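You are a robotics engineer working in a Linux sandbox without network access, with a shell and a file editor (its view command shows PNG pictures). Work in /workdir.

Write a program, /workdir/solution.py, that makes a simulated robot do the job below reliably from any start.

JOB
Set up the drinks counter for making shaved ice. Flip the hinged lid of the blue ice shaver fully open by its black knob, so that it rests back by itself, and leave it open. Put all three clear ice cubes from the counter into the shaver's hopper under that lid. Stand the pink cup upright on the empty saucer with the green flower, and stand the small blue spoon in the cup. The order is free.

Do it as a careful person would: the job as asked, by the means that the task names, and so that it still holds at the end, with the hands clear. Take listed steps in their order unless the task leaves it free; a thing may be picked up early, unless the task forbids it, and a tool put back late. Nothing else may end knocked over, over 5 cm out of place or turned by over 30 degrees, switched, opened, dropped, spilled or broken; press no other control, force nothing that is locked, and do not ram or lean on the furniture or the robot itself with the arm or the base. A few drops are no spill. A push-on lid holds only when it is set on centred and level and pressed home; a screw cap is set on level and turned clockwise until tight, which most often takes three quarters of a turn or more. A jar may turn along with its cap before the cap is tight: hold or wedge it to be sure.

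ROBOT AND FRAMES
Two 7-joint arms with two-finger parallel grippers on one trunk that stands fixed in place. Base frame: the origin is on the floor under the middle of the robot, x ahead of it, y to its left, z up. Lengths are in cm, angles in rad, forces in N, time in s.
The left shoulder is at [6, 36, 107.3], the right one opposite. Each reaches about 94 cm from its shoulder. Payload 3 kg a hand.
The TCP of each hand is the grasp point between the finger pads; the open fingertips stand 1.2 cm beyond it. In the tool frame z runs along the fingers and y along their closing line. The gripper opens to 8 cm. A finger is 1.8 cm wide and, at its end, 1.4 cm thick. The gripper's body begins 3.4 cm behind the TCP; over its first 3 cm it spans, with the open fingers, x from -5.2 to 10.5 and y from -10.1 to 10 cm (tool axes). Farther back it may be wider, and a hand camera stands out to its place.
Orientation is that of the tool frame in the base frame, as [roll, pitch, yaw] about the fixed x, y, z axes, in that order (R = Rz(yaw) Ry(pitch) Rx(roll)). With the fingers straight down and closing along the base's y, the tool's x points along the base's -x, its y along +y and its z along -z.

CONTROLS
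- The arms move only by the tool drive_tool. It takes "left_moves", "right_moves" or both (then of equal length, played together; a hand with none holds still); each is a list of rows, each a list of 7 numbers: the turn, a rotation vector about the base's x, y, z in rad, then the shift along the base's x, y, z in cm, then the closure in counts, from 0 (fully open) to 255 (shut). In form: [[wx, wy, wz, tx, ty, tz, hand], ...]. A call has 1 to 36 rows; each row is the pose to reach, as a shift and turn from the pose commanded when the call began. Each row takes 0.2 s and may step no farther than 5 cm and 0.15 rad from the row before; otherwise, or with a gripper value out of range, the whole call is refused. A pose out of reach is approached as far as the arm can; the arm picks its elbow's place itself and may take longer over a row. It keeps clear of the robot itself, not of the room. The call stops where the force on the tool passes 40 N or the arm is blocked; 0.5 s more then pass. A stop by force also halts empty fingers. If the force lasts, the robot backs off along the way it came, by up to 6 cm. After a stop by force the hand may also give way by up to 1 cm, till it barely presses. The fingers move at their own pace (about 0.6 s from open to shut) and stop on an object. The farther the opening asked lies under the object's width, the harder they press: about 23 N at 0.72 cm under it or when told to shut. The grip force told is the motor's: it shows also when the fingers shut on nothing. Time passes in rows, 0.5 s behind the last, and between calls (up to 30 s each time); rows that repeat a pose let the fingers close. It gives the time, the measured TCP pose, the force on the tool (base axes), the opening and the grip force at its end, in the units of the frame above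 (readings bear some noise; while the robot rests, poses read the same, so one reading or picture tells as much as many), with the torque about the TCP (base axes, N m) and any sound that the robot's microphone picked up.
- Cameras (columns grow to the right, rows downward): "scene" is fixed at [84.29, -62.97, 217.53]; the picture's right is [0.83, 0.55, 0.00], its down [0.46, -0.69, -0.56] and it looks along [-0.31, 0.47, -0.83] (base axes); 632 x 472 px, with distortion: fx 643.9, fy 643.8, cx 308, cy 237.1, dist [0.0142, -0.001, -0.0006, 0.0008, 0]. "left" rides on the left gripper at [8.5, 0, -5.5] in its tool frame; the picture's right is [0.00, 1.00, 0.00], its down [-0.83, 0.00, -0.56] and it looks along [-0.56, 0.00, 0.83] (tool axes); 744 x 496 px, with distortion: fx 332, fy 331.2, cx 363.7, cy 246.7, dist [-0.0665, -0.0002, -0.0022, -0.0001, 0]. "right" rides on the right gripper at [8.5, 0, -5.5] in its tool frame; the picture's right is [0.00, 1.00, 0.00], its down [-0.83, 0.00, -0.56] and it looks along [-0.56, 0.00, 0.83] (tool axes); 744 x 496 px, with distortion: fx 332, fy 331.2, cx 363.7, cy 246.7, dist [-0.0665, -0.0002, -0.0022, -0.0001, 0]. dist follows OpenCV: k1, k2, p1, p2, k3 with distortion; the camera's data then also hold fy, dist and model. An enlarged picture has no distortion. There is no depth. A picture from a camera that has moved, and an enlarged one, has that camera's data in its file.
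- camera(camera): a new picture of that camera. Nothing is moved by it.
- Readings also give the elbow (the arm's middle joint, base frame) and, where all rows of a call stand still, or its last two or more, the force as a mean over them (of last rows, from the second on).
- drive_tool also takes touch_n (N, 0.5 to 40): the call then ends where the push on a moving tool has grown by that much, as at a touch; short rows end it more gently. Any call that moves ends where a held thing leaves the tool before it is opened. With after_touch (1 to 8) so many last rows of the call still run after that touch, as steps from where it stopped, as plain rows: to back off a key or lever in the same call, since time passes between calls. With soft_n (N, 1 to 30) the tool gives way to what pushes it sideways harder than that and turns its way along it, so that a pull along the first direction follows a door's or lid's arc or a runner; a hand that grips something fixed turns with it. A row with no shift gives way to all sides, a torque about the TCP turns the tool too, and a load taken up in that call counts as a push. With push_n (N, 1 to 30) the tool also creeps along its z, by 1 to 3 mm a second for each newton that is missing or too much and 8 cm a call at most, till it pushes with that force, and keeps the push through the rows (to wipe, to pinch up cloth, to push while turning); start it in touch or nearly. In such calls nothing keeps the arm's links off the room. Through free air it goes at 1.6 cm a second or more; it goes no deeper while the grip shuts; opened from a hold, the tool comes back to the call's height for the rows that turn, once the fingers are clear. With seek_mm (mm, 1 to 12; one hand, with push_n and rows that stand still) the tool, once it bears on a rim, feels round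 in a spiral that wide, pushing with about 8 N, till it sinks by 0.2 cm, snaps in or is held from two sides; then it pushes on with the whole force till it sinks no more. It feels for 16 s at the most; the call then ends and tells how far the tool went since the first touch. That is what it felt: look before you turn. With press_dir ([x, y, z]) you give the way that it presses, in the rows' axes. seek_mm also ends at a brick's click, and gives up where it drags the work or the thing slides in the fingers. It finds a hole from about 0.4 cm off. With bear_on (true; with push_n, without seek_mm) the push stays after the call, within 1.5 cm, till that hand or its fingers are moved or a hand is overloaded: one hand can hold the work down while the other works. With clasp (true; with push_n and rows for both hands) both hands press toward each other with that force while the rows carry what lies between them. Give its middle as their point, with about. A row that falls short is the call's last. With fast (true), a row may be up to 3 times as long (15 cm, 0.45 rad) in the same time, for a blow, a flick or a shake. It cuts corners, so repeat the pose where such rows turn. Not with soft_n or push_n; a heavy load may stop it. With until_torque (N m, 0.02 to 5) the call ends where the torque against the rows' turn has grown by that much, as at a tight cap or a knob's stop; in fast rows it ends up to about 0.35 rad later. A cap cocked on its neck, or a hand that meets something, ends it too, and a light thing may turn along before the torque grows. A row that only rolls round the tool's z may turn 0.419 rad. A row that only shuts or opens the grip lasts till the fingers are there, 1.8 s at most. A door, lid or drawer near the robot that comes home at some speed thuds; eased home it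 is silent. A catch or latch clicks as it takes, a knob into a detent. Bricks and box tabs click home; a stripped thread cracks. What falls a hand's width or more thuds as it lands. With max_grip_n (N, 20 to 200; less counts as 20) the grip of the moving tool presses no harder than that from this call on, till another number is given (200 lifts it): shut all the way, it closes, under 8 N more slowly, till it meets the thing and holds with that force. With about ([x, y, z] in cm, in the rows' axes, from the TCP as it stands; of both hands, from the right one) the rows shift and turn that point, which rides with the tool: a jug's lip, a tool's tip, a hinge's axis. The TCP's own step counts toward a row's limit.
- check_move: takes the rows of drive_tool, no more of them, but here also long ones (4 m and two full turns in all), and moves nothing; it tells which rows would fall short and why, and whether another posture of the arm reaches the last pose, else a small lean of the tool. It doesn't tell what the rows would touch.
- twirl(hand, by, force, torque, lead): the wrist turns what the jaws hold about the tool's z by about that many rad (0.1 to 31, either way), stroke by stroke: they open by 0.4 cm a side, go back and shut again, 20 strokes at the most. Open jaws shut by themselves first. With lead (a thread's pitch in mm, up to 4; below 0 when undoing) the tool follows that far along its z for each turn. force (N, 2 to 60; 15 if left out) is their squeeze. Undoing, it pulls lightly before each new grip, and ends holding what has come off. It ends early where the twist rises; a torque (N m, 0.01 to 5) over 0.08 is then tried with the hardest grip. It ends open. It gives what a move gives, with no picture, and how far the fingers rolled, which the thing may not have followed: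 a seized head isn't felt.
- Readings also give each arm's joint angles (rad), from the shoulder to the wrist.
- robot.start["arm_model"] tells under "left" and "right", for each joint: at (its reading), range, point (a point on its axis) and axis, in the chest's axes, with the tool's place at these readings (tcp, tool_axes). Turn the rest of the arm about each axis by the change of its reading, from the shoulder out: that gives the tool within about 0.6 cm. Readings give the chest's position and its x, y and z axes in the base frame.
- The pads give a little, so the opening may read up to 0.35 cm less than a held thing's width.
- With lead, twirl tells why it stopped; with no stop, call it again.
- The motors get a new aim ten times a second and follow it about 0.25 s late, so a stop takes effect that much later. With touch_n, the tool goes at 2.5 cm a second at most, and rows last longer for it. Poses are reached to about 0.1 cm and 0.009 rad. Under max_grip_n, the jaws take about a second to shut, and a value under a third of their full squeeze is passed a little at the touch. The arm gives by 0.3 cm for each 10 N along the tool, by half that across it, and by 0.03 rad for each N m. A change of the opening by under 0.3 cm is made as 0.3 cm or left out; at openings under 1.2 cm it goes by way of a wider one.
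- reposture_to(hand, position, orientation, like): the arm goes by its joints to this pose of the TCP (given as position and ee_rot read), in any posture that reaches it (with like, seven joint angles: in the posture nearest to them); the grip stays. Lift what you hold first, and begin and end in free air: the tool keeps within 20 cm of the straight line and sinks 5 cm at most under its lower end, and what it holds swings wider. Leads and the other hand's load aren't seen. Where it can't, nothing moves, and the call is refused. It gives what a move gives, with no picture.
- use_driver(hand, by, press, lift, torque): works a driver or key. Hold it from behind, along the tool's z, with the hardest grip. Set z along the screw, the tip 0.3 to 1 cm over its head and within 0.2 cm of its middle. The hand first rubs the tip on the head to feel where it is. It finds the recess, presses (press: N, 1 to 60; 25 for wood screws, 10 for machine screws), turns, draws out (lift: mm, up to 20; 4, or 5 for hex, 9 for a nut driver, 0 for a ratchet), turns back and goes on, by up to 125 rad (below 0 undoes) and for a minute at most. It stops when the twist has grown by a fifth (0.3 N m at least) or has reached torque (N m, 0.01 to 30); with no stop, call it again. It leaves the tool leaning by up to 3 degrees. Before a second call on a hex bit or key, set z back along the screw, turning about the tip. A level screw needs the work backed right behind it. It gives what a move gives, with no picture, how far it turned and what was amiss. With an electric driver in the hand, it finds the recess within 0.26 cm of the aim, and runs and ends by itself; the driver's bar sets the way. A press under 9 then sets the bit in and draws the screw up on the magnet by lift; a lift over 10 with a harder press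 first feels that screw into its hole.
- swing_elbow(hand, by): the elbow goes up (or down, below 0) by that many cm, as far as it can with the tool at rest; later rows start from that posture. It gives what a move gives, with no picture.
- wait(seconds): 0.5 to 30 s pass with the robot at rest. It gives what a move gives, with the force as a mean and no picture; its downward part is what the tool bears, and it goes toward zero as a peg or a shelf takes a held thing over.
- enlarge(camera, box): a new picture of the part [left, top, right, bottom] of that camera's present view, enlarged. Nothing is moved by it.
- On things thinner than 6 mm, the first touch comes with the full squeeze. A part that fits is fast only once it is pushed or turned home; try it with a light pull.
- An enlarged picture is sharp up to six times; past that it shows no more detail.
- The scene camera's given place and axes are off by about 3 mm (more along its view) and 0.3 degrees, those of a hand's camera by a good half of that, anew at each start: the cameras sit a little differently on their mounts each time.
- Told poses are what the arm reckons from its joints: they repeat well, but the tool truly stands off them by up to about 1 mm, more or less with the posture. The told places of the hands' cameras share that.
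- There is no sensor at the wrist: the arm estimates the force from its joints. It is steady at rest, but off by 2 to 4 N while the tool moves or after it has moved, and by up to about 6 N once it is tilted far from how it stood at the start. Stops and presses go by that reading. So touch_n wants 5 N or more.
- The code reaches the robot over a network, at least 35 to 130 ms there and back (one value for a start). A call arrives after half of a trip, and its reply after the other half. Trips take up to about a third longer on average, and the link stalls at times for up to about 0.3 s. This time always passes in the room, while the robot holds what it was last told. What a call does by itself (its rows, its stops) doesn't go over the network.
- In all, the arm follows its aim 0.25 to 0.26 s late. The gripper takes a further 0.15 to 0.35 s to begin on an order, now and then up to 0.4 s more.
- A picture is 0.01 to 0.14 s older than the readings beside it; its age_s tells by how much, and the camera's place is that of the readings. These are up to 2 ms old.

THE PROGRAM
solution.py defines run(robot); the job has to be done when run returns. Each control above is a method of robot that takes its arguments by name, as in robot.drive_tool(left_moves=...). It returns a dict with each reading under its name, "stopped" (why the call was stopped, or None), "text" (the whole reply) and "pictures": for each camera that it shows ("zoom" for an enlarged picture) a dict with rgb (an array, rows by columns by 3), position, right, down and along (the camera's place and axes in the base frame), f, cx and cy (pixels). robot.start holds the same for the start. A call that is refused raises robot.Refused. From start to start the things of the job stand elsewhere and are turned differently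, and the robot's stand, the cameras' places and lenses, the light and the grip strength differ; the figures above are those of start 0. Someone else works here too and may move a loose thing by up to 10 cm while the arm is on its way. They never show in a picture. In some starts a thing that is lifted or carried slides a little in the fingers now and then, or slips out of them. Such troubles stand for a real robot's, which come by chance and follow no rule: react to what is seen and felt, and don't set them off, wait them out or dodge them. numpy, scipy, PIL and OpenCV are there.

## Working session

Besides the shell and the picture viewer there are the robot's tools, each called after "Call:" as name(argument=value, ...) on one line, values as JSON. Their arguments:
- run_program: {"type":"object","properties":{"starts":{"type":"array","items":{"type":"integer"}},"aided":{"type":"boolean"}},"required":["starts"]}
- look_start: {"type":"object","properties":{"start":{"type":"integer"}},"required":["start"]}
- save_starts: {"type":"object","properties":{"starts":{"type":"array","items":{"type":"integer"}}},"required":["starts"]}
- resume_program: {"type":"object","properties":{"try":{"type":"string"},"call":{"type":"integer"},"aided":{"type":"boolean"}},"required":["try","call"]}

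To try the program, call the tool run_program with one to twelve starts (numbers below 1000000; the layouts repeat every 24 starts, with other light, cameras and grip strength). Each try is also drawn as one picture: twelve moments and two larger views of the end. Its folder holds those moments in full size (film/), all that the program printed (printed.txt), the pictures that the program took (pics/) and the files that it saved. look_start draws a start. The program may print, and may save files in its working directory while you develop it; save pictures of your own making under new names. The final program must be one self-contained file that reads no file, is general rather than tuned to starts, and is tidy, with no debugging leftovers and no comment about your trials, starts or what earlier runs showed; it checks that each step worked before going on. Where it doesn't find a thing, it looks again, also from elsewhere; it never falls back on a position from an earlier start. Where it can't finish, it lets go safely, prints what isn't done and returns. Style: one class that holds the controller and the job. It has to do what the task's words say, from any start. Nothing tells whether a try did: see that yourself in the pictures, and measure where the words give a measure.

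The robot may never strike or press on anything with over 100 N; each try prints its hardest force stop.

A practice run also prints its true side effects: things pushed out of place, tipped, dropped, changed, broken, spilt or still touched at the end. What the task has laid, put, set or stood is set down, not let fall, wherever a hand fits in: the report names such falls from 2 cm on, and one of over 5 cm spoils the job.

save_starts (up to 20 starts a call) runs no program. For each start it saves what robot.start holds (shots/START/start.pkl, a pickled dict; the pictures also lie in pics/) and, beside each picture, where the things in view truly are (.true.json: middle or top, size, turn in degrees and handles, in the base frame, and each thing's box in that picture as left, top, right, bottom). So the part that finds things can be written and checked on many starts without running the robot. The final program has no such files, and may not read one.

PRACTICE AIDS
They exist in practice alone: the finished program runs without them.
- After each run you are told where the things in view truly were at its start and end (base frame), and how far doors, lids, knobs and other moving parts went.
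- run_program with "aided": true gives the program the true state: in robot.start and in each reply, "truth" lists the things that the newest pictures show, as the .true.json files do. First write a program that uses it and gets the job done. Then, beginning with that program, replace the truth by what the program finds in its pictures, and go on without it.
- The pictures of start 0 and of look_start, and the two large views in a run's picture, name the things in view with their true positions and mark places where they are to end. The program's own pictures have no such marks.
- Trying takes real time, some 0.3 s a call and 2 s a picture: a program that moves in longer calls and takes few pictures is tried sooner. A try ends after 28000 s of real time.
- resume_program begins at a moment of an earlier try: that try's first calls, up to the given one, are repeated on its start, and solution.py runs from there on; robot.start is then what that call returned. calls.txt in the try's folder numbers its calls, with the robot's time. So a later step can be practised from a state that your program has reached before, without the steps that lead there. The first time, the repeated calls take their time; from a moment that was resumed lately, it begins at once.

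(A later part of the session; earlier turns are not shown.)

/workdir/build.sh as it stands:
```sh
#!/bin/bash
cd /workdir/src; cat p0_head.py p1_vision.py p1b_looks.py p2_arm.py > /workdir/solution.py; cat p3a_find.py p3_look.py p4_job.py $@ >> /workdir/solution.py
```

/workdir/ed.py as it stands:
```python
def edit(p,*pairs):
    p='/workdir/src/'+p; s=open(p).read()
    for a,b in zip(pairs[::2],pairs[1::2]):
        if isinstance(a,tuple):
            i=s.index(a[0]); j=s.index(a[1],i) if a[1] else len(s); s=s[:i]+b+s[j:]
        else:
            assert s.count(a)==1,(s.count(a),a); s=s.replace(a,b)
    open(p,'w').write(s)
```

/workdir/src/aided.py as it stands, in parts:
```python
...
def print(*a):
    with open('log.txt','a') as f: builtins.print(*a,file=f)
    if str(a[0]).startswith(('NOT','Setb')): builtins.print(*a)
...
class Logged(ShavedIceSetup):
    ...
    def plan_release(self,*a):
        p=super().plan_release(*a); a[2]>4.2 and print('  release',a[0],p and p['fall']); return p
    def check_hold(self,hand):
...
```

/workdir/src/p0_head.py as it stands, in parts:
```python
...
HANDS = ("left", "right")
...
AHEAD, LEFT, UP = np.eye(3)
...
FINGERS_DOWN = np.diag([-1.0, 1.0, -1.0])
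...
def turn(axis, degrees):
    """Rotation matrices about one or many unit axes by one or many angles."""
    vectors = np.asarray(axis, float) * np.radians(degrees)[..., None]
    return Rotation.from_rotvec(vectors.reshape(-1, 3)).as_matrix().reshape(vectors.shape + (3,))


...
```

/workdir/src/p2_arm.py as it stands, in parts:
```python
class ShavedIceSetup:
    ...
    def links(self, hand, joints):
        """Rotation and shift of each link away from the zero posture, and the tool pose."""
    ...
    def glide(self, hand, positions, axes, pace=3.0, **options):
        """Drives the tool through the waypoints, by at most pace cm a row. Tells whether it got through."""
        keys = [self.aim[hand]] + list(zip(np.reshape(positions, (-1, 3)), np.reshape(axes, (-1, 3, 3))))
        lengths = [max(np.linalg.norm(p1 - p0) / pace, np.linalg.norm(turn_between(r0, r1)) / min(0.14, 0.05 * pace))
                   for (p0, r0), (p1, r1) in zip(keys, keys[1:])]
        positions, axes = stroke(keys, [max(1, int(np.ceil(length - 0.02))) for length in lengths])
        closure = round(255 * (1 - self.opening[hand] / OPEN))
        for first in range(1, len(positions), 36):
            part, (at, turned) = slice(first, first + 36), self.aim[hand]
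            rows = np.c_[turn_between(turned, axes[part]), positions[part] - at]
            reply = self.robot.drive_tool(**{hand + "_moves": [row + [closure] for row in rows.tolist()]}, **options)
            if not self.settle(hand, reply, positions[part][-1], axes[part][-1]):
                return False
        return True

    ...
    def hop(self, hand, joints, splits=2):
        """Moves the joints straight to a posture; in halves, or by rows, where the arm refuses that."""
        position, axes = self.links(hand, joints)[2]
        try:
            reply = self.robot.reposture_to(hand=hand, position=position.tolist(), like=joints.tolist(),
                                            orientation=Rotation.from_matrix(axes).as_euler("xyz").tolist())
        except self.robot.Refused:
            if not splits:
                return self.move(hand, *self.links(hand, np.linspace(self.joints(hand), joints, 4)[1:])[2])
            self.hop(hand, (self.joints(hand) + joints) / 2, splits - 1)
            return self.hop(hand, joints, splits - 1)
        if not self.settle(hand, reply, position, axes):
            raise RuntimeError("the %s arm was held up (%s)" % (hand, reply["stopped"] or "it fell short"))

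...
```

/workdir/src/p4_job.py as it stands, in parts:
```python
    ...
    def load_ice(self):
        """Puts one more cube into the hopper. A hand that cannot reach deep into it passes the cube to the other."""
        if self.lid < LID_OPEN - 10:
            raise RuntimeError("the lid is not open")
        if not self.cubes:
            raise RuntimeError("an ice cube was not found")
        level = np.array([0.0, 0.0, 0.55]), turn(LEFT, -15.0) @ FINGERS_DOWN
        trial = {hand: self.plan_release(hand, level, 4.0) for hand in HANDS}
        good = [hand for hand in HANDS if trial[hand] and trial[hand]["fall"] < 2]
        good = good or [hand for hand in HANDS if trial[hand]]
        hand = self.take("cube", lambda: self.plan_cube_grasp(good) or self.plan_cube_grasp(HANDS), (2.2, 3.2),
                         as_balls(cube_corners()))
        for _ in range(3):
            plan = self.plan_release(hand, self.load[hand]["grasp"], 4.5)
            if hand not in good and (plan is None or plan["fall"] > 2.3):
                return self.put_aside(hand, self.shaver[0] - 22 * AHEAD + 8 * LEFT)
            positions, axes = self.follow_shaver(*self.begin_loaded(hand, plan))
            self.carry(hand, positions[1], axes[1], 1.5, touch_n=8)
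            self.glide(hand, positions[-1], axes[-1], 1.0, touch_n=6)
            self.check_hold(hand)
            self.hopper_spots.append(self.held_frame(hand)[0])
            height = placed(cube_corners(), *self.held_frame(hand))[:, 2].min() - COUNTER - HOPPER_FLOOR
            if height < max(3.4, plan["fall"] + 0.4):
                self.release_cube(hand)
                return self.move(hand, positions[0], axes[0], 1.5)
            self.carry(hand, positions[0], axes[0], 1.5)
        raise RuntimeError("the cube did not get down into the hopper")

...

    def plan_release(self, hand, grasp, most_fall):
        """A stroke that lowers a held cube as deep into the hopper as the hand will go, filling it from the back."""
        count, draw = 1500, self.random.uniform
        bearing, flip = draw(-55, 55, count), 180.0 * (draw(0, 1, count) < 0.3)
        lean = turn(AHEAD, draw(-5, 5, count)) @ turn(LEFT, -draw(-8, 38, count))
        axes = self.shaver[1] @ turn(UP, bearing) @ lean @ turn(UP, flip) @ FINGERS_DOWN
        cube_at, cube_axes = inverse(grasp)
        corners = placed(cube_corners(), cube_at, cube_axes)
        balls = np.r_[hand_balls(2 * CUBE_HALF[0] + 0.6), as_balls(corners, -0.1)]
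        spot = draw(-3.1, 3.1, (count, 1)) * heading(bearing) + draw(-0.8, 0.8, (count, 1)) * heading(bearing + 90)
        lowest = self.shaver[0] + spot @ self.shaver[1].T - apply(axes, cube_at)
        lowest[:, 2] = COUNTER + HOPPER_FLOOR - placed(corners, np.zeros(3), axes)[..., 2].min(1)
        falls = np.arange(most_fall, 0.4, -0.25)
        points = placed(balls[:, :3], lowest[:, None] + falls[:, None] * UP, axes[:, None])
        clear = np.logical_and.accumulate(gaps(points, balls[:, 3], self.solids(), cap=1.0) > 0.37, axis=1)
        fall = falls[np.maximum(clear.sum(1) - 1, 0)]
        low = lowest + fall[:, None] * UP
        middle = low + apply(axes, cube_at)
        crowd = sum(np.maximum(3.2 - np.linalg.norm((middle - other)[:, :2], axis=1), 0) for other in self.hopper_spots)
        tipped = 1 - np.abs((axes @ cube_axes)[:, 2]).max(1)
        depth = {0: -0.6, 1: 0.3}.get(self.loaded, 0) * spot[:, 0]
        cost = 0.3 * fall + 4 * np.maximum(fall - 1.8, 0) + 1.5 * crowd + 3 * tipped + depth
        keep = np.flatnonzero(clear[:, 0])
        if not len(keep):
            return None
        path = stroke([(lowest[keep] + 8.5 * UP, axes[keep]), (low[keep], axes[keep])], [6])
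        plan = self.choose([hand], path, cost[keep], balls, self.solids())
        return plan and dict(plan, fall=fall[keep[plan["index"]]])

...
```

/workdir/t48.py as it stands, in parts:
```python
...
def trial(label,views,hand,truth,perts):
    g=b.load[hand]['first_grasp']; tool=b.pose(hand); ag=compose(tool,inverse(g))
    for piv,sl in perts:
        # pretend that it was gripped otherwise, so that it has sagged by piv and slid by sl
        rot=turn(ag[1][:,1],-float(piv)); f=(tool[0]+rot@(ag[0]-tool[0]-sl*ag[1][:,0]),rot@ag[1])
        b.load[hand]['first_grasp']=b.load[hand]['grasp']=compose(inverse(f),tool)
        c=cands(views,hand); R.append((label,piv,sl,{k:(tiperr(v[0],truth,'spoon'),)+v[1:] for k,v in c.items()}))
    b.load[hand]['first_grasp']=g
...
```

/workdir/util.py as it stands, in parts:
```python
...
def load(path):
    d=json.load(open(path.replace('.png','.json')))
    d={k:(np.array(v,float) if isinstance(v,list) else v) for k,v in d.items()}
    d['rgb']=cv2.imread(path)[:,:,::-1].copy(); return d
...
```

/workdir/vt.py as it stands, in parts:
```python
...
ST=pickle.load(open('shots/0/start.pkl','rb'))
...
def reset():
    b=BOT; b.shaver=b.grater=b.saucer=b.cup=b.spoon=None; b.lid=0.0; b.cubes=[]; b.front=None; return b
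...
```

```bash
cd /workdir && cat src/p3_look.py; echo ------; cat src/p3a_find.py
```

```text
    # ---------------------------------------------------------------- looking

    def shoot(self, camera, around=None, radius=None):
        """A list with one new view. Given a point and a radius, it is enlarged, or left out if that is out of sight."""
        if around is None:
            return [self.as_view(self.robot.camera(camera=camera)["pictures"][camera], camera)]
        lens = dict(self.robot.start["pictures"][camera])
        lens["position"], axes = compose(self.pose(camera), (CAMERA_AT, CAMERA_AXES))
        lens["right"], lens["down"], lens["along"] = axes.T
        middle, depth = project(lens, around)
        size = np.array(lens["rgb"].shape[1::-1])
        if depth < 5 or np.any(middle < 0) or np.any(middle > size):
            return []
        half = size / 2 * np.clip(lens["f"] * radius / depth / (size[1] / 2), 1 / 6, 0.95)
        middle = np.clip(middle, half, size - 1 - half)
        corners = [int(value) for value in np.r_[middle - half, middle + half]]
        return [self.as_view(self.robot.enlarge(camera=camera, box=corners)["pictures"]["zoom"], camera)]

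    def shoot_with_both(self, hand, around, radius):
        """The view from this hand, and an enlarged one of a point from the other."""
        return self.shoot(hand) + self.shoot(self.other(hand), around, radius)

    def view_from(self, target, distance, bearings, elevations):
        """Brings a hand's camera to where it has a free sight of the target. Gives the hand."""
        bearing, elevation, top, spin = combinations(bearings, elevations, [-1, 1], [0, -45, 45])
        outward = apply(turn(UP, bearing) @ turn(LEFT, elevation), -AHEAD)
        picture_top = apply(turn(outward, spin), top[:, None] * apply(turn(UP, bearing) @ turn(LEFT, elevation), UP))
        position, axes = viewpoint(target + distance * outward, target, picture_top)
        sight = target + np.linspace(8, distance, 12)[:, None] * outward[:, None]
        cost = np.abs(elevation - elevations[0]) / 20 + np.abs(bearing - bearings[0]) / 60 + np.abs(spin) / 90
        cost += 5 * np.maximum(2.5 - gaps(sight, 0.0, self.solids(without=["hopper", "cubes"])), 0)
        plan = self.choose(HANDS, (position[:, None], axes[:, None]), cost, hand_balls(OPEN), self.solids(), margin=2.5)
        return self.begin(plan)[0]

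    def scan(self):
        """Views of the whole counter from above. Each scan but the first takes them from other places."""
        views = []
        for hand, ahead in (("right", 37), ("right", 58), ("left", 58), ("left", 37)):
            aside = self.random.uniform(-1, 1, 3) * [4, 8, 1] * min(self.scans, 1)
            wanted = np.array([ahead, 17 * SIDE[hand], 141]) + aside
            back, up = combinations([0, 4, 8], [0, 4, 8])
            eyes = wanted - back[:, None] * AHEAD + up[:, None] * UP
            position, axes = viewpoint(eyes, np.r_[wanted[:2], COUNTER], AHEAD)
            self.begin(self.choose([hand], (position[:, None], axes[:, None]), (back + up) / 4, hand_balls(OPEN),
                                   self.solids(), margin=2.5))
            views += self.shoot(hand)
        self.scans += 1
        return views

    def first_survey(self):
        """Finds the machines in the pictures that the robot starts with, before the arms go near them."""
        for hand in HANDS:
            self.check_mount(hand, self.as_view(self.robot.start["pictures"][hand], hand))
        self.find_machines([self.as_view(picture, camera) for camera, picture in self.robot.start["pictures"].items()])

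    def survey(self):
        """Looks over the whole counter and finds everything anew."""
        views = self.scan()
        self.find_machines(views + self.shoot("scene"))
        if self.shaver is None:
            raise RuntimeError("the shaver was not found")
        self.find_counter(views)
        self.find_tableware(views)
        if not self.spoon_is_in_cup():
            self.spoon = self.find_lying_spoon(views)
        missing = max(CUBES - self.loaded, 0)
        found = self.find_cubes(views)
        if len(found) < missing:
            found = distinct(found + self.find_cubes(views, highest=FOOT_HEIGHT) + self.comb_for_cubes())
        self.cubes = [frame for rank, (frame, merit) in enumerate(found) if rank < missing or merit > CLEARLY_A_CUBE]

    def comb_for_cubes(self):
        """Searches the counter piece by piece in enlarged pictures, which are exposed anew and so get past glare."""
        found = []
        for x, y in combinations(self.front + np.arange(7, 52, 14), np.arange(self.end + 10, 45, 20)).T:
            place = np.array([x, y, COUNTER])
            views = self.shoot("left", place, 10) + self.shoot("right", place, 10)
            found += self.find_cubes(views, place, highest=FOOT_HEIGHT) if views else []
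        return found

    def inspect_shaver(self):
        top = self.shaver[0] + HINGE[2] * UP
        views = self.shoot_with_both(self.view_from(top, 30, [35, 15, 55, -35, -15], [40, 30, 55]), top, 16)
        self.refit_shaver(views)
        self.find_lid(views)

    def inspect_cup(self):
        """Looks closely at the cup, the saucer under it and the spoon in it."""
        place = self.cup[0]
        views = self.shoot(self.view_from(place + 5 * UP, 24, [0, -40, 40, -80, 80], [70, 60, 50]))
        self.find_tableware(views, place)
        if self.spoon is None or not self.spoon_lies_flat():
            self.spoon = self.cup and self.find_leaning_spoon(views)

    def final_look(self):
        """Checks all parts of the job once more."""
        self.inspect_shaver()
        self.survey()
        if self.cup is not None:
            self.inspect_cup()

    def follow_shaver(self, hand, positions, axes):
        """Looks at the shaver from where the hand is, and gives a stroke that is fitted to what it shows."""
        planned_for = self.shaver
        self.refit_shaver(self.shoot_with_both(hand, planned_for[0] + HINGE[2] * UP, 16))
        if np.linalg.norm(self.shaver[0] - planned_for[0]) > 1:
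            raise RuntimeError("the shaver is not where it was seen")
        return compose(self.shaver, compose(inverse(planned_for), (positions, axes)))

    def look_again(self, hand, name, frame):
        """Finds the thing that the hand hovers over. Gives how far it is from the frame in which it was expected.

        Glare may hide it from this hand. Then enlarged pictures from both hands are tried, and if the
        survey that follows a miss shows the thing in the same place again, the fingers go by that.
        """
        self.cubes = [cube for cube in self.cubes if cube is not frame]
        find = {"cube": self.find_cube_again, "spoon": self.find_lying_spoon,
                "cup": lambda views, expected: self.find_cup(views, expected[0])}[name]
        radius = 5 if name == "cube" else 10
        seen = (find(self.shoot(hand), frame) or find(self.shoot(hand, frame[0], radius), frame)
                or find(self.shoot(self.other(hand), frame[0], 2 * radius), frame))
        if seen is None and not self.misses_at(frame[0]):
            self.empty_places.append(frame[0])
            raise RuntimeError("the %s is not where it was seen" % name)
        if name == "cube":
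            self.cubes.insert(0, seen or frame)
        else:
            setattr(self, name, seen or frame)
        return np.linalg.norm(seen[0] - frame[0]) if seen else 0.0

    def look_at_cup_and_saucer(self, hand):
        """Finds how the cup hangs in the fingers, and the saucer under it."""
        views = self.shoot_with_both(hand, self.saucer + 5 * UP, 14)
        self.find_load(views, hand)
        saucer = self.find_saucer(views, self.held_frame(hand), self.saucer)
        if saucer is None:
            raise RuntimeError("the saucer is not where it was seen")
        self.saucer = saucer

    def look_at_spoon_and_cup(self, hand):
        """Finds how the spoon hangs in the fingers, and the cup under it. Gives how far either is off."""
        place = self.cup[0]
        views = self.shoot_with_both(hand, self.held_frame(hand)[0] - 4 * UP, 14)
        strayed = self.find_load(views, hand)
        self.cup = self.find_cup(views, place) or self.cup
        moved = np.linalg.norm(self.cup[0] - place)
        if moved > 1:
            self.find_tableware(views, place)
        if not self.cup_is_set():
            raise RuntimeError("the cup is no longer on the saucer")
        return max(strayed, moved)

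------
    # ---------------------------------------------------------------- finding things in pictures

    def limbs(self, hand):
        """Solids that fit the arm closely, to tell what it hides from a camera."""
        balls, tool = self.forearm(hand, self.joints(hand))
        elbow, wrist, half = balls[:2].mean(0), balls[10], self.width(hand) / 2
        finger = (half + 1.0, 1.1, -1.2, 1.3), (half + 1.9, 1.6, -3.5, -1.0)
        fingers = [box([-1.1, side * middle - thick, low], [1.1, side * middle + thick, high], *tool)
                   for side in (-1, 1) for middle, thick, low, high in finger]
        return fingers + [rod(self.arms[hand]["points"][0], elbow, 6.5), rod(elbow, wrist, 6.5),
                          box([-5, -5, -27], [5, 5, -12], *tool), box([-2.7, -10.3, -13], [2.7, 10.3, -3.3], *tool),
                          box([3, -3.2, -9.5], [11.5, 3.2, -4.5], *tool)]

    def as_view(self, picture, camera):
        """A picture that was just taken, with its camera's place corrected and with what the robot hides in it."""
        view = {key: np.array(value) if isinstance(value, (list, tuple)) else value for key, value in picture.items()}
        if camera in HANDS:
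            view["position"] = view["position"] + self.pose(camera)[1] @ self.mount[camera]
        view["robot"] = depth_map(view, self.limbs("left") + self.limbs("right"))
        return view

    def check_mount(self, hand, view):
        """Measures, on the open fingers, how far the hand's camera sits off its told place."""
        tool, uncovered = self.pose(hand), dict(view, depth=np.full_like(view["robot"], 999))
        seen, merit = self.fit([uncovered], "fingers", tool, [0.2, 0.2, 0.2, 0, 0, 0], (0.2, 0.1, 0.05, 0.03), tool)
        if merit > LOOKS["fingers"]["sure"]:
            self.mount[hand] += (tool[0] - seen[0]) @ tool[1]

    def mind_cover(self, views, names=MACHINES, cup=None):
        """Marks in the pictures what is hidden by the robot, the named things and a cup in the given frame."""
        solids = self.solids(only=names) + ([rod([0, 0, 1], [0, 0, CUP_HEIGHT], CUP_RIM - 0.6, *cup)] if cup else [])
        for view in views:
            view["depth"] = np.minimum(view["robot"], depth_map(view, solids))

    def merit(self, views, name, frames, blur):
        looks = LOOKS[name]
        return ((1 - looks["by_paint"]) * edge_match(views, looks, frames, blur)
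                + looks["by_paint"] * paint_match(views, looks["paint"], frames, looks["in_sight"]))

    def fit(self, views, name, frame, spread, blurs=(0.3, 0.15, 0.08), about=None):
        """Improves a thing's frame by a narrowing random search. Gives the frame and its merit.

        The spread gives the doubt in the shifts along the axes of about, and in the turns round them that follow.
        """
        def moved(changes):
            turned = turn(changes[..., 3:], 1.0)
            return compose(about, compose((apply(turned, changes[..., :3]), turned), compose(inverse(about), frame)))

        about = about or (frame[0], np.eye(3))
        mean, spread = np.zeros(6), np.array(spread, float)
        for blur in np.repeat(blurs, 3):
            tries = mean + spread * np.r_[np.zeros((1, 6)), self.random.normal(size=(90, 6))]
            merits = self.merit(views, name, moved(tries), blur)
            best = tries[np.argsort(-merits)[:8]]
            mean = np.average(best, 0, 1 / np.arange(1, 9) ** 2)
            spread = 0.35 * spread + 0.65 * np.minimum(1.3 * best.std(0), spread)
        return moved(mean), merits.max()

    def ground(self, points, margin=0.0):
        """How far the shaver's foot or the saucer would raise a thing at these places."""
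        height = np.zeros(len(points))
        if self.shaver is not None:
            off = np.abs((points - self.shaver[0]) @ self.shaver[1])[:, :2]
            height[np.all(off < np.add([10, 9], margin), 1)] = FOOT_HEIGHT
        if self.saucer is not None:
            off = np.linalg.norm(points[:, :2] - self.saucer[:2], axis=1)
            height[off < SAUCER_RADIUS - 2 + 3 * margin] = SAUCER_WELL
        return height

    def search(self, views, name, near=None, count=3, highest=None):
        """Tries a thing all over the counter, or near a place. Gives the best frames with their merits.

        With highest, it is tried on top of what is no higher than that, and kept away from what is higher.
        """
        looks = LOOKS[name]
        low, high = ((18, -45), (95, 55)) if near is None else (near[:2] - 16, near[:2] + 16)
        x, y = np.meshgrid(*[np.arange(a, b, looks["grid"]) for a, b in zip(low, high)])
        places = np.c_[x.ravel(), y.ravel(), np.full(x.size, COUNTER + looks["height"])]
        if self.front is not None:
            places = places[self.over_counter(places, 0.0)]
        if highest is not None:
            places = places[self.ground(places, 1.0) <= highest]
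            places[:, 2] += self.ground(places)
        if not len(places):
            return []
        paint, (anchor, *_) = next(iter(looks["paint"].items()))
        shown = paint_match(views, {paint: anchor[None] * UP}, (places, np.eye(3)))
        places = places[np.argsort(-shown)[:np.clip(np.sum(shown > 0.2), 1, 24000 // len(looks["yaws"]))]]
        axes = np.tile(turn(UP, looks["yaws"]), (len(places), 1, 1))
        positions = np.repeat(places, len(looks["yaws"]), 0) - axes @ (anchor * [1, 1, 0])
        merits = np.concatenate([self.merit(views, name, (positions[part], axes[part]), 0.5 * looks["grid"])
                                 for part in np.array_split(np.arange(len(axes)), len(axes) // 3000 + 1)])
        found = []
        while len(found) < count and merits.max() > -1:
            best = np.argmax(merits)
            frame, merit = self.refit(views, name, (positions[best], axes[best]))
            left_its_ground = highest is not None and np.ptp(self.ground(np.array([frame[0], positions[best]]))) > 0
            found.append((frame, merit - 0.2 * left_its_ground))
            merits[np.linalg.norm(positions - positions[best], axis=1) < 2.5] = -1
        return sorted(found, key=lambda pair: -pair[1])

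    def refit(self, views, name, frame):
        """Fits a thing that stands on its ground from a rough frame."""
        grid, yaws = LOOKS[name]["grid"], LOOKS[name]["yaws"]
        spread = [0.6 * grid, 0.6 * grid, 0, 0, 0, np.ptp(yaws[:2]) / 2]
        return self.fit(views, name, frame, spread, grid * np.array([0.4, 0.2, 0.1]))

    def find(self, views, name, guesses=(), near=None, highest=None):
        """The frame in which the pictures show a thing, or None. Guesses are favoured a little."""
        fitted = [self.refit(views, name, guess) for guess in guesses if guess is not None]
        found = [(frame, merit + 0.1) for frame, merit in fitted] + self.search(views, name, near, highest=highest)
        frame, merit = max(found, key=lambda pair: pair[1], default=(None, 0))
        return frame if merit > LOOKS[name]["sure"] else None

    def find_counter(self, views):
        """The counter's front edge and its right end are where the light top ends above the dark floor."""
        def edge(places, across, along, span):
            points = COUNTER * UP + places[:, None, None] * across + span[:, None] * along
            total = count = 0
            for view in views:
                light = np.log(cv2.GaussianBlur(view["rgb"][..., 1].astype(np.float32), (0, 0), 0.8) + 12)
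                inner, outer = project(view, points + 1.3 * across), project(view, points + 0.3 * across)
                seen = unhidden(view, *inner) & unhidden(view, *outer)
                step = look_up(light, inner[0].reshape(-1, 2)) - look_up(light, outer[0].reshape(-1, 2))
                total += np.sum(np.clip(step, -0.5, 0.5).reshape(seen.shape) * seen, 1)
                count += seen.sum(1)
            return places[np.argmax(total / np.maximum(count, len(span)))]

        x, y, _ = self.shaver[0]
        self.front = edge(np.arange(14, x - 12, 0.5), AHEAD, LEFT, y + np.arange(-10, 50))
        self.end = edge(y - np.arange(9, 45, 0.5), LEFT, AHEAD, self.front + np.arange(1, 45))

    def find_machines(self, views):
        """Finds the shaver, and the grater that stands in the arms' way; of the grater the clearest sighting counts."""
        self.mind_cover(views, [])
        self.shaver = self.find(views, "shaver", [self.shaver]) or self.shaver
        self.mind_cover(views, ["shaver", "lid"])
        sightings = [(self.grater, self.grater_merit)] + self.search(views, "grater")
        self.grater, self.grater_merit = max(sightings, key=lambda pair: pair[1])

    def refit_shaver(self, views):
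        """Corrects the shaver's frame from close by."""
        self.mind_cover(views, ["grater"])
        frame, merit = self.fit(views, "shaver", self.shaver, [0.3, 0.3, 0, 0, 0, 0.7])
        frame = frame if merit > LOOKS["shaver"]["sure"] else self.find(views, "shaver", near=self.shaver[0])
        if frame is None:
            raise RuntimeError("the shaver was not seen")
        self.shaver = frame

    def find_lid(self, views):
        """Measures how far the lid stands open."""
        self.mind_cover(views, ["grater"])
        angles = np.arange(-3, LID_OPEN + 8, 0.5)
        merits = self.merit(views, "lid", self.lid_frame(angles), 0.2)
        if merits.max() < LOOKS["lid"]["sure"]:
            raise RuntimeError("the lid was not seen")
        self.lid = np.clip(angles[np.argmax(merits)], 0, LID_OPEN)

    def misses_at(self, place):
        """How often the eye or the fingers have found nothing at this place."""
        return sum(np.linalg.norm(place - other) < 1.5 for other in self.empty_places)

    def find_cubes(self, views, near=None, highest=0.0):
        """Frames and merits of what look like cubes, the likeliest first. Places found empty count for less."""
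        self.mind_cover(views, cup=self.cup)
        found = [(frame, merit - 0.1 * self.misses_at(frame[0]))
                 for frame, merit in self.search(views, "cube", near, 6, highest)]
        return distinct([(frame, merit) for frame, merit in found if merit > LOOKS["cube"]["sure"]])

    def find_cube_again(self, views, expected):
        """The cube in or near the expected frame that is none of the other known cubes, or None."""
        found = [(frame, merit) for frame, merit in self.find_cubes(views, expected[0])
                 if all(np.linalg.norm(frame[0] - other[0]) > 2.0 for other in self.cubes)]
        frame, merit = self.fit(views, "cube up close", expected, [0.25, 0.25, 0, 0, 0, 7], (0.16, 0.1))
        frame, merit = max([(frame, merit + 0.18)] + found, key=lambda pair: pair[1])
        return frame if merit > LOOKS["cube"]["sure"] else None

    def find_cup(self, views, near=None):
        self.mind_cover(views)
        return self.find(views, "cup", near=near, highest=FOOT_HEIGHT)

    def find_saucer(self, views, cup, near=None):
        """The middle of the saucer's foot, or None. The cup may stand on it and hide the flower."""
        self.mind_cover(views, cup=cup)
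        places = self.saucer, cup and cup[0]
        guesses = [(np.r_[place[:2], COUNTER], np.eye(3)) for place in places if place is not None]
        frame = self.find(views, "saucer", guesses, near)
        return frame and frame[0]

    def find_tableware(self, views, near=None):
        """Finds the cup and the saucer; the cup twice, since it stands higher if the saucer is under it."""
        cup = self.find_cup(views, near)
        self.saucer = self.find_saucer(views, cup, near)
        self.cup = cup and self.find_cup(views, cup[0])

    def find_lying_spoon(self, views, expected=None):
        """The spoon's frame, or None. The shaver's foot is left out, since it is of much the same blue."""
        self.mind_cover(views, cup=self.cup)
        return self.find(views, "lying spoon", [expected], expected and expected[0], highest=SAUCER_WELL)

    def find_leaning_spoon(self, views):
        """The frame of the spoon if it leans in the cup, else None."""
        self.mind_cover(views)
        bearing, slope = combinations(np.arange(0, 360, 4), [38, 43, 48])
        axes = turn(UP, bearing) @ turn(LEFT, slope)
        positions = self.cup[0] + 2.9 * heading(bearing) + 0.25 * UP - SPOON_HALF * axes[..., 0]
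        best = np.argmax(self.merit(views, "spoon", (positions, axes), 0.3))
        frame, merit = self.fit(views, "spoon", (positions[best], axes[best]), [0.3, 0.3, 0.15, 2, 2, 4], (0.25, 0.12))
        return frame if merit > LOOKS["spoon"]["sure"] / 2 else None

    def find_load(self, views, hand):
        """Measures how the held thing sits in the fingers. Gives how far that is from what was assumed.

        Only a much better match counts as a sign that it has slid or pivoted since it was gripped.
        """
        load, assumed, tool = self.load[hand], self.held_frame(hand), self.pose(hand)
        name, as_gripped = load["name"], compose(tool, inverse(load["first_grasp"]))
        about = tool[0], as_gripped[1] if name == "spoon" else tool[1]
        self.mind_cover(views, ["shaver", "lid", "grater"])
        still = self.fit(views, name, as_gripped, [0.12, 0.08, 0.12, 1, 2, 1], (0.2, 0.1), about)
        pivoted = [compose((tool[0] - swing @ tool[0], swing), as_gripped)
                   for swing in turn(about[1][:, 1], LOOKS[name]["pivots"])]
        slid = max((self.fit(views, name, frame, LOOKS[name]["play"], (0.2, 0.1), about) for frame in pivoted),
                   key=lambda pair: pair[1])
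        if slid[1] > max(still[1] + 0.12, 0.9 * LOOKS[name]["sure"]):
            frame = slid[0]
        else:
            frame = still[0] if still[1] > LOOKS[name]["sure"] else as_gripped
        load["grasp"] = compose(inverse(frame), tool)
        points = load["shape"][:, :3]
        return np.linalg.norm(placed(points, *frame) - placed(points, *assumed), axis=1).max()
```

```bash
cd /workdir && cat > t55.py <<'EOF'
# planned fall of a cube per hand for shaver places
from vt import *
import sys
b=reset(); b.reading=dict(ST)
for h in HANDS:
    p,R=b.links(h,b.parked[h])[2]
    b.reading[h+'_joint angles']=b.parked[h]; b.reading[h+'_position']=p; b.reading[h+'_ee_rot']=Rotation.from_matrix(R).as_euler('xyz')
places=[(78.8,-13),(78,-13),(80,-13),(80,-18),(78.8,-8),(78.8,-3),(75,-13),(75,-18),(70,-18),(70,-8),(68,-3),(55,-3),(55,-18)]
for x,y in places[int(sys.argv[1])::2]:
    b.shaver=(np.array([x,y,90.]),np.eye(3)); b.grater=(b.shaver[0]+[4,38,0],np.eye(3)); b.lid=110.; b.front=max(20,x-44); b.end=y-22
    level=np.array([0.0,0.0,0.55]), turn(LEFT,-15.0)@FINGERS_DOWN
    o=[]
    for k in range(4):
        o.append([ (lambda p:p and float(p['fall']))(b.plan_release(h,level,4.0)) for h in HANDS])
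    print(x,y,o,flush=True)
EOF
(python3 t55.py 0 > o0.txt 2>&1 &) ; python3 t55.py 1 > o1.txt 2>&1; sleep 15; cat o0.txt o1.txt; grep -h "at the start (base" -r runs/*/ 2>/dev/null | head -1 | cut -c1-100; python3 - <<'EOF'
import glob,json
S=set()
for n in range(24):
    for f in glob.glob(f'/workdir/shots/{n}/pics/*.true.json')+glob.glob(f'/workdir/shots/{n}/*.true.json'):
        d=json.load(open(f)); d=d if isinstance(d,list) else d.get('things',d)
        for t in d:
            if isinstance(t,dict) and t.get('name')=='ice shaver lid': S.add((n,round(t['pivot'][0]-5.7,1),round(t['pivot'][1],1)))
print(sorted(S))
EOF
```

```text
78.8 -13 [[3.75, 1.75], [3.25, 1.75], [None, 2.0], [3.75, 2.0]]
80 -13 [[None, 1.75], [None, 2.0], [None, 2.0], [None, 1.75]]
78.8 -8 [[2.5, 2.0], [2.5, 2.0], [2.5, 2.0], [2.25, 2.0]]
75 -13 [[2.5, 1.25], [2.25, 1.75], [2.5, 2.0], [2.5, 1.5]]
70 -18 [[2.5, 1.75], [2.5, 1.75], [2.5, 1.75], [2.5, 1.75]]
68 -3 [[1.75, 1.75], [1.75, 2.0], [1.75, 1.5], [1.75, 1.75]]
55 -18 [[1.75, 1.75], [1.75, 1.75], [1.75, 2.0], [1.75, 2.0]]
78 -13 [[3.5, 1.75], [3.25, 1.75], [3.25, 2.0], [3.25, 2.0]]
80 -18 [[None, 2.0], [None, 1.75], [None, 2.0], [None, 1.75]]
78.8 -3 [[1.75, 2.25], [2.25, 2.0], [2.0, 1.75], [2.25, 2.0]]
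75 -18 [[3.75, 1.25], [4.0, 1.75], [3.75, 2.0], [3.75, 1.5]]
70 -8 [[1.75, 1.75], [2.0, 1.75], [1.75, 1.75], [1.75, 1.75]]
55 -3 [[1.75, 1.75], [1.75, 1.75], [1.75, 1.5], [1.75, 1.75]]
[(0, 60.0, -8.0), (1, 74.7, -3.0), (2, 69.7, -8.0), (3, 74.3, -3.0), (4, 65.0, -8.0), (5, 55.0, -13.0), (6, 65.0, -8.0), (7, 60.0, -8.0), (8, 68.6, -3.0), (9, 60.0, -8.0), (10, 60.0, -13.0), (11, 65.0, -13.0), (12, 70.0, -8.0), (13, 55.0, -3.0), (14, 55.0, -3.0), (15, 63.5, -18.0), (16, 68.2, -3.0), (17, 65.0, -8.0), (18, 69.4, -8.0), (19, 65.0, -13.0), (20, 55.0, -13.0), (21, 78.8, -13.0), (22, 78.0, -13.0), (23, 68.9, -3.0)]
```

```bash
cd /workdir && python3 - <<'EOF'
from ed import edit
edit('p4_job.py',
'''        trial = {hand: self.plan_release(hand, level, 4.0) for hand in HANDS}
        good = [hand for hand in HANDS if trial[hand] and trial[hand]["fall"] < 2]
        good = good or [hand for hand in HANDS if trial[hand]]
''',
'''        falls = {plan["hand"]: plan["fall"] for plan in (self.plan_release(hand, level) for hand in HANDS) if plan}
        good = [hand for hand, fall in falls.items() if fall <= max(1.8, min(falls.values()))]
''',
'''self.plan_release(hand, self.load[hand]["grasp"], 4.5)''','''self.plan_release(hand, self.load[hand]["grasp"])''',
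'''    def plan_release(self, hand, grasp, most_fall):''','''    def plan_release(self, hand, grasp):''',
'''falls = np.arange(most_fall, 0.4, -0.25)''','''falls = np.arange(4.0, 0.4, -0.25)''')
s=open('src/aided.py').read()
s=s.replace("a[2]>4.2 and print(","print(")
open('src/aided.py','w').write(s)
EOF
grep -n "falls" src/p4_job.py; cat runs/027_start164/printed.txt; awk '{print $1,$2,$4}' runs/027_start164/calls.txt | tr '\n' ';' | sed 's/drive_tool/D/g;s/reposture_to/R/g;s/camera/C/g;s/enlarge/E/g' | cut -c1-6000
```

```text
239:        falls = {plan["hand"]: plan["fall"] for plan in (self.plan_release(hand, level) for hand in HANDS) if plan}
240:        good = [hand for hand, fall in falls.items() if fall <= max(1.8, min(falls.values()))]
320:        falls = np.arange(4.0, 0.4, -0.25)
321:        points = placed(balls[:, :3], lowest[:, None] + falls[:, None] * UP, axes[:, None])
323:        fall = falls[np.maximum(clear.sum(1) - 1, 0)]
Setback: no clear motion was found.
Setback: no clear motion was found.
Setback: the left hand was held up (stopped in row 6 (left hand): the force on the tool changed by as much as was asked; the commanded pose now lies on the row's line, as far along as the tool got).
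Setback: an ice cube was not found.
Setback: no clear motion was found.
Setback: no clear motion was found.
Done: the lid is fully open.
Done: all ice cubes are in the hopper.
Done: the cup stands on the saucer.
Done: the spoon stands in the cup.
1 6.8 R;2 10.4 R;3 10.5 C;4 12.2 R;5 12.2 C;6 15.1 R;7 17.9 R;8 17.9 C;9 19.6 R;10 19.6 C;11 19.8 C;12 30.5 E;13 30.6 E;14 31.2 E;15 31.4 E;16 32.1 E;17 32.2 E;18 32.9 E;19 33.0 E;20 33.8 E;21 33.9 E;22 34.6 E;23 34.7 E;24 35.5 E;25 35.6 E;26 36.3 E;27 36.4 E;28 37.2 E;29 37.3 E;30 38.0 E;31 38.1 E;32 38.8 E;33 39.0 E;34 39.6 E;35 39.7 E;36 40.4 E;37 40.5 E;38 41.1 E;39 41.2 E;40 41.9 E;41 42.0 E;42 42.6 E;43 42.7 E;44 45.9 R;45 47.8 R;46 47.9 C;47 48.0 E;48 51.3 D;49 53.1 R;50 53.1 C;51 53.2 E;52 56.1 D;53 58.0 D;54 61.0 D;55 62.7 D;56 63.7 D;57 65.1 D;58 67.9 R;59 67.9 C;60 68.0 E;61 70.9 D;62 72.1 R;63 73.8 R;64 76.1 R;65 76.1 C;66 77.4 D;67 81.0 D;68 82.6 D;69 84.8 D;70 87.3 R;71 88.5 R;72 90.5 R;73 90.5 C;74 90.6 E;75 92.7 D;76 95.5 D;77 96.5 D;78 97.6 D;79 98.8 D;80 100.0 D;81 102.4 D;82 103.5 R;83 105.5 R;84 107.7 R;85 107.7 C;86 109.1 R;87 112.7 D;88 114.4 D;89 116.5 D;90 119.6 R;91 121.8 R;92 121.8 C;93 122.0 E;94 124.0 D;95 126.9 D;96 128.0 D;97 129.2 D;98 130.4 D;99 131.5 D;100 138.1 R;101 138.2 C;102 140.5 R;103 140.5 C;104 143.2 R;105 145.0 R;106 147.6 R;107 147.7 C;108 149.1 R;109 149.2 C;110 149.3 C;111 160.0 E;112 160.1 E;113 160.7 E;114 160.8 E;115 161.5 E;116 161.6 E;117 162.3 E;118 162.4 E;119 163.1 E;120 163.2 E;121 163.8 E;122 163.9 E;123 164.7 E;124 164.8 E;125 165.5 E;126 165.7 E;127 166.3 E;128 166.4 E;129 167.0 E;130 167.1 E;131 167.8 E;132 167.9 E;133 168.4 E;134 168.6 E;135 169.2 E;136 169.8 E;137 170.1 E;138 170.4 E;139 175.0 R;140 177.5 R;141 177.5 C;142 180.1 R;143 180.1 C;144 183.2 R;145 186.1 R;146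 186.2 C;147 188.0 R;148 188.0 C;149 188.1 C;150 203.5 R;151 204.7 D;152 206.6 R;153 206.6 C;154 211.1 D;155 214.4 D;156 215.8 D;157 217.3 D;158 222.3 D;159 222.4 C;160 222.5 E;161 224.2 D;162 225.0 D;163 227.0 D;164 228.2 D;165 229.6 D;166 232.4 R;167 234.4 R;168 234.5 C;169 238.5 R;170 240.9 R;171 242.4 D;172 245.1 R;173 247.9 R;174 247.9 C;175 251.4 R;176 252.2 R;177 255.5 D;178 257.8 D;179 258.5 D;180 259.7 D;181 261.0 D;182 263.7 R;183 265.2 R;184 266.4 R;185 266.4 C;186 266.5 E;187 271.1 D;188 272.2 D;189 274.0 D;190 276.6 R;191 277.9 R;192 280.4 R;193 280.4 C;194 284.6 R;195 286.1 R;196 288.2 R;197 289.4 D;198 291.6 R;199 291.6 C;200 293.0 R;201 295.6 D;202 297.1 D;203 298.8 R;204 300.3 R;205 302.8 R;206 302.8 C;207 305.3 R;208 305.4 C;209 309.0 R;210 311.8 R;211 311.8 C;212 313.3 R;213 313.4 C;214 313.5 C;215 321.2 E;216 321.4 E;217 321.8 E;218 321.9 E;219 322.4 E;220 322.5 E;221 323.1 E;222 323.1 E;223 323.7 E;224 323.8 E;225 324.3 E;226 324.4 E;227 324.9 E;228 325.0 E;229 325.6 E;230 325.6 E;231 326.2 E;232 326.3 E;233 326.8 E;234 326.9 E;235 327.4 E;236 327.5 E;237 327.9 E;238 328.0 E;239 328.6 E;240 328.9 E;241 329.1 E;242 329.4 E;243 332.1 R;244 334.6 R;245 334.7 C;246 336.3 R;247 336.4 C;248 338.5 R;249 340.3 R;250 343.2 R;251 343.3 C;252 344.6 R;253 345.8 R;254 345.9 C;255 346.0 C;256 354.4 E;257 354.5 E;258 355.0 E;259 355.1 E;260 355.6 E;261 355.7 E;262 356.2 E;263 356.3 E;264 356.8 E;265 356.9 E;266 357.4 E;267 357.5 E;268 358.0 E;269 358.1 E;270 358.7 E;271 358.8 E;272 359.3 E;273 359.4 E;274 359.9 E;275 359.9 E;276 360.5 E;277 360.6 E;278 361.0 E;279 361.1 E;280 361.6 E;281 361.7 E;282 362.2 E;283 362.3 E;284 362.8 E;285 363.0 E;286 367.3 R;287 369.8 R;288 369.8 C;289 371.6 R;290 371.6 C;291 373.7 R;292 375.6 R;293 378.1 R;294 378.2 C;295 379.6 R;296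 379.7 C;297 379.8 C;298 386.4 E;299 386.6 E;300 387.0 E;301 387.1 E;302 387.7 E;303 387.8 E;304 388.3 E;305 388.4 E;306 388.9 E;307 389.0 E;308 389.5 E;309 389.6 E;310 390.2 E;311 390.4 E;312 390.9 E;313 391.1 E;314 391.6 E;315 391.8 E;316 392.3 E;317 392.4 E;318 392.9 E;319 393.0 E;320 393.5 E;321 393.6 E;322 394.1 E;323 394.2 E;324 394.8 E;325 394.9 E;326 395.4 E;327 395.5 E;328 395.9 E;329 396.0 E;330 400.5 R;331 403.1 R;332 403.1 C;333 405.6 R;334 405.6 C;335 409.3 R;336 412.3 R;337 412.4 C;338 414.5 R;339 414.5 C;340 414.6 C;341 424.6 R;342 424.6 C;343 425.9 R;344 429.6 D;345 430.6 D;346 433.5 D;347 435.6 R;348 437.2 R;349 438.1 R;350 438.2 C;351 438.3 E;352 439.6 D;353 442.5 D;354 443.6 D;355 444.8 D;356 446.0 D;357 447.1 D;358 449.9 R;359 451.7 R;360 451.8 C;361 451.9 E;362 455.4 R;363 455.4 C;364 457.2 R;365 457.3 C;366 460.3 R;367 463.0 R;368 463.1 C;369 464.8 R;370 464.8 C;371 464.9 C;372 476.2 R;373 477.9 R;374 479.9 R;375 479.9 C;376 482.8 R;377 484.4 R;
```

View /workdir/runs/027_start164/film.png

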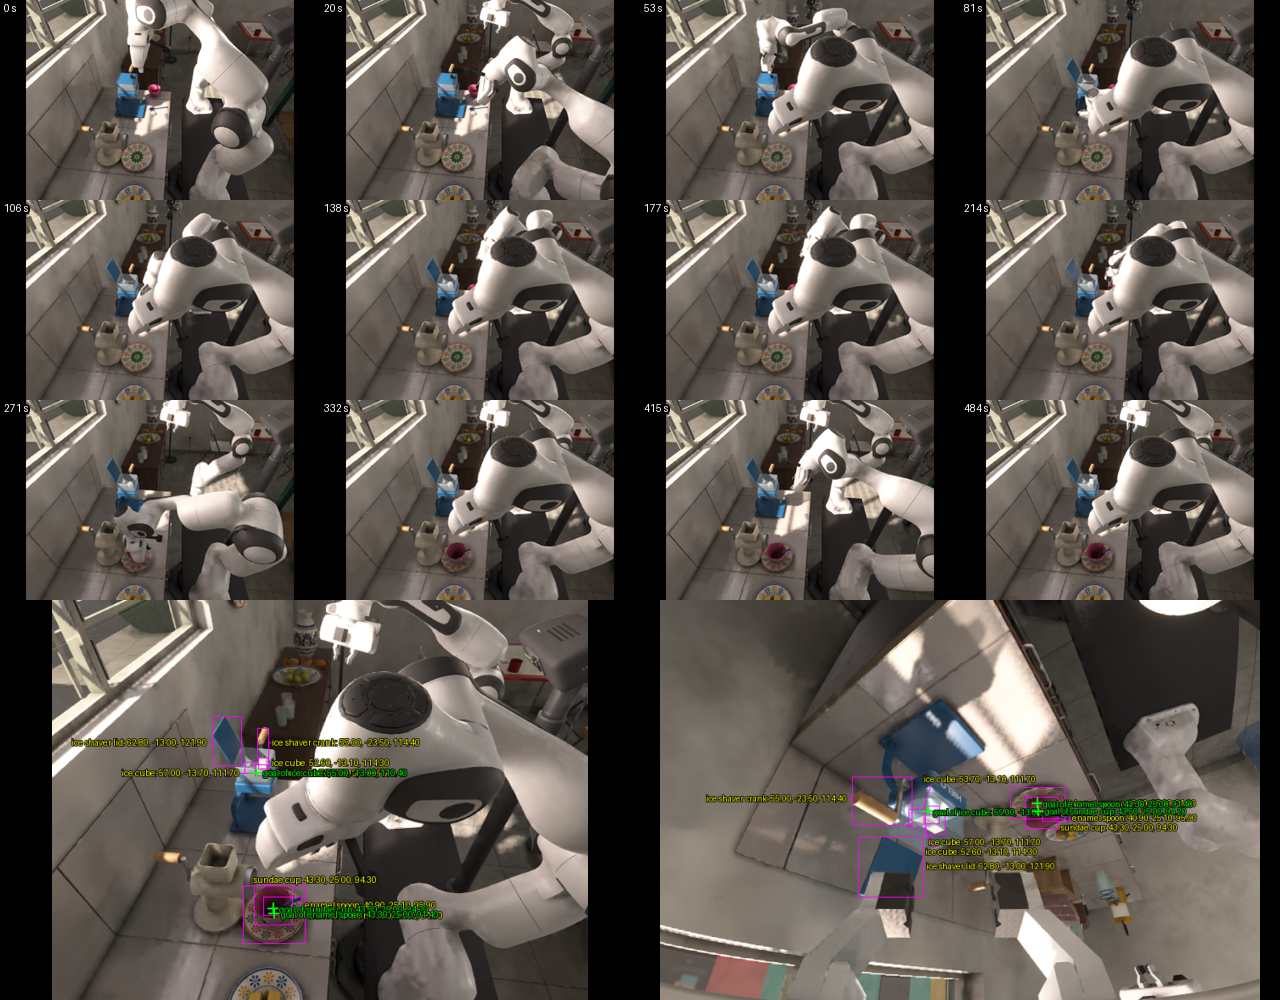

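```bash
cd /workdir && ./build.sh aided.py && python3 -c "import ast;ast.parse(open('solution.py').read());print('ok')"
```

```text
ok
```

Call:
run_program(starts=[164,165], aided=true)

```text
start 164: the program ran to its end; ended at 387 s after 266 calls; force stops 0; side effects: none; picture: runs/028_start164/film.png
truly, at the start (base frame, cm): ice shaver lid middle [54.8, -13.0, 116.5], turned to -0.0 degrees (shut 0.0, open 110.0); ice cube middle [48.9, -0.9, 91.3], turned -78.0 degrees; ice cube middle [29.0, -6.7, 91.3], turned 168.0 degrees; ice cube middle [38.9, -7.9, 91.3], turned -47.0 degrees; sundae cup middle [40.3, -30.1, 93.3], turned 127.0 degrees; talavera saucer middle [43.5, 25.0, 91.0], turned 112.0 degrees; enamel spoon middle [35.3, -14.9, 90.2], turned 17.0 degrees; sundae cup top [40.3, -30.1, 90.4], turned 127.0 degrees; ice shaver crank middle [55.0, -23.5, 114.4], turned to 0.0 degrees (shut 0.0, open 360.0); street window right first slat middle [92.3, -41.8, 144.6], turned to 0.0 degrees (shut 0.0, open 88.0); rotary grater crank middle [65.9, 25.0, 110.9], turned to 0.0 degrees (shut 0.0, open 360.0)
truly, at the end (base frame, cm): ice shaver lid middle [62.8, -13.0, 121.9], turned to 110.0 degrees (shut 0.0, open 110.0); ice cube middle [56.6, -13.5, 111.7], turned -9.0 degrees; ice shaver hopper top [55.0, -13.0, 110.4], turned -90.0 degrees; ice cube middle [52.2, -13.1, 114.3], turned -4.0 degrees; ice cube middle [52.2, -12.7, 111.7], turned -4.0 degrees; sundae cup middle [43.6, 24.9, 94.3], turned 74.0 degrees; talavera saucer middle [43.5, 25.0, 91.0], turned 112.0 degrees; enamel spoon middle [41.3, 24.9, 95.9], turned 0.0 degrees; sundae cup top [43.6, 24.9, 91.4], turned 74.0 degrees; ice shaver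 crank middle [55.0, -23.5, 114.4], turned to 0.0 degrees (shut 0.0, open 360.0)
truly, parts that move: ice shaver lid turns from 0 (shut) to 110 (open) degrees: -0 at the start, -0 to 110 on the way, 110 at the end; ice shaver crank turns from 0 (shut) to 360 (open) degrees: 0 at the start, 0 to 0 on the way, 0 at the end; street window right first slat turns from 0 (shut) to 88 (open) degrees: 0 at the start, 0 to 0 on the way, 0 at the end; rotary grater crank turns from 0 (shut) to 360 (open) degrees: 0 at the start, 0 to 0 on the way, 0 at the end; street window left first slat turns from 0 (shut) to 88 (open) degrees: 0 at the start, 0 to 0 on the way, 0 at the end; fourth drinks drawer slides from 0 (shut) to 340 (open) mm: 0 at the start, 0 to 0 on the way, 0 at the end; third drinks drawer slides from 0 (shut) to 340 (open) mm: 0 at the start, 0 to 0 on the way, 0 at the end; street window left second slat turns from 0 (shut) to 88 (open) degrees: 0 at the start, 0 to 0 on the way, 0 at the end
Setback: no clear motion was found.
Setback: no clear motion was found.
Setback: the spoon slipped out of the fingers.

start 165: the program ran to its end; ended at 276 s after 156 calls; force stops 0; side effects: none; picture: runs/028_start165/film.png
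truly, at the start (base frame, cm): ice shaver lid middle [78.6, -13.0, 116.5], turned to -0.0 degrees (shut 0.0, open 110.0); ice cube middle [53.5, 3.2, 91.3], turned 131.0 degrees; ice shaver hopper top [78.8, -13.0, 110.4], turned -90.0 degrees; ice cube middle [70.5, -0.3, 91.3], turned 57.0 degrees; ice cube middle [70.5, 11.9, 91.3], turned -113.0 degrees; sundae cup middle [54.7, -27.5, 93.3], turned -2.0 degrees; talavera saucer middle [55.6, 19.7, 91.0], turned 71.0 degrees; enamel spoon middle [57.3, -11.8, 90.2], turned -89.0 degrees; sundae cup top [54.7, -27.5, 90.4], turned -2.0 degrees
truly, at the end (base frame, cm): ice shaver lid middle [86.6, -13.0, 121.9], turned to 110.0 degrees (shut 0.0, open 110.0); ice cube middle [76.3, -13.5, 111.8], turned 58.0 degrees; ice shaver hopper top [78.8, -13.0, 110.4], turned -90.0 degrees; ice cube middle [79.7, -14.4, 111.7], turned 4.0 degrees; ice cube middle [80.2, -13.7, 114.3], turned 154.0 degrees; sundae cup middle [55.6, 19.6, 94.3], turned -5.0 degrees; talavera saucer middle [55.6, 19.7, 91.0], turned 71.0 degrees; enamel spoon middle [54.9, 21.8, 95.9], turned -75.0 degrees; sundae cup top [55.6, 19.6, 91.4], turned -5.0 degrees
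truly, parts that move: ice shaver lid turns from 0 (shut) to 110 (open) degrees: -0 at the start, -0 to 110 on the way, 110 at the end; ice shaver crank turns from 0 (shut) to 360 (open) degrees: -0 at the start, -0 to -0 on the way, 0 at the end; rotary grater crank turns from 0 (shut) to 360 (open) degrees: 0 at the start, 0 to 0 on the way, 0 at the end; street window right first slat turns from 0 (shut) to 88 (open) degrees: 0 at the start, 0 to 0 on the way, 0 at the end; street window left lever turns from -44 (shut) to 44 (open) degrees: -44 at the start, -44 to -44 on the way, -44 at the end; street window left first slat turns from 0 (shut) to 88 (open) degrees: 0 at the start, 0 to 0 on the way, 0 at the end; street window right second slat turns from 0 (shut) to 88 (open) degrees: 0 at the start, 0 to 0 on the way, 0 at the end; fourth drinks drawer slides from 0 (shut) to 340 (open) mm: 0 at the start, 0 to 0 on the way, 0 at the end
```

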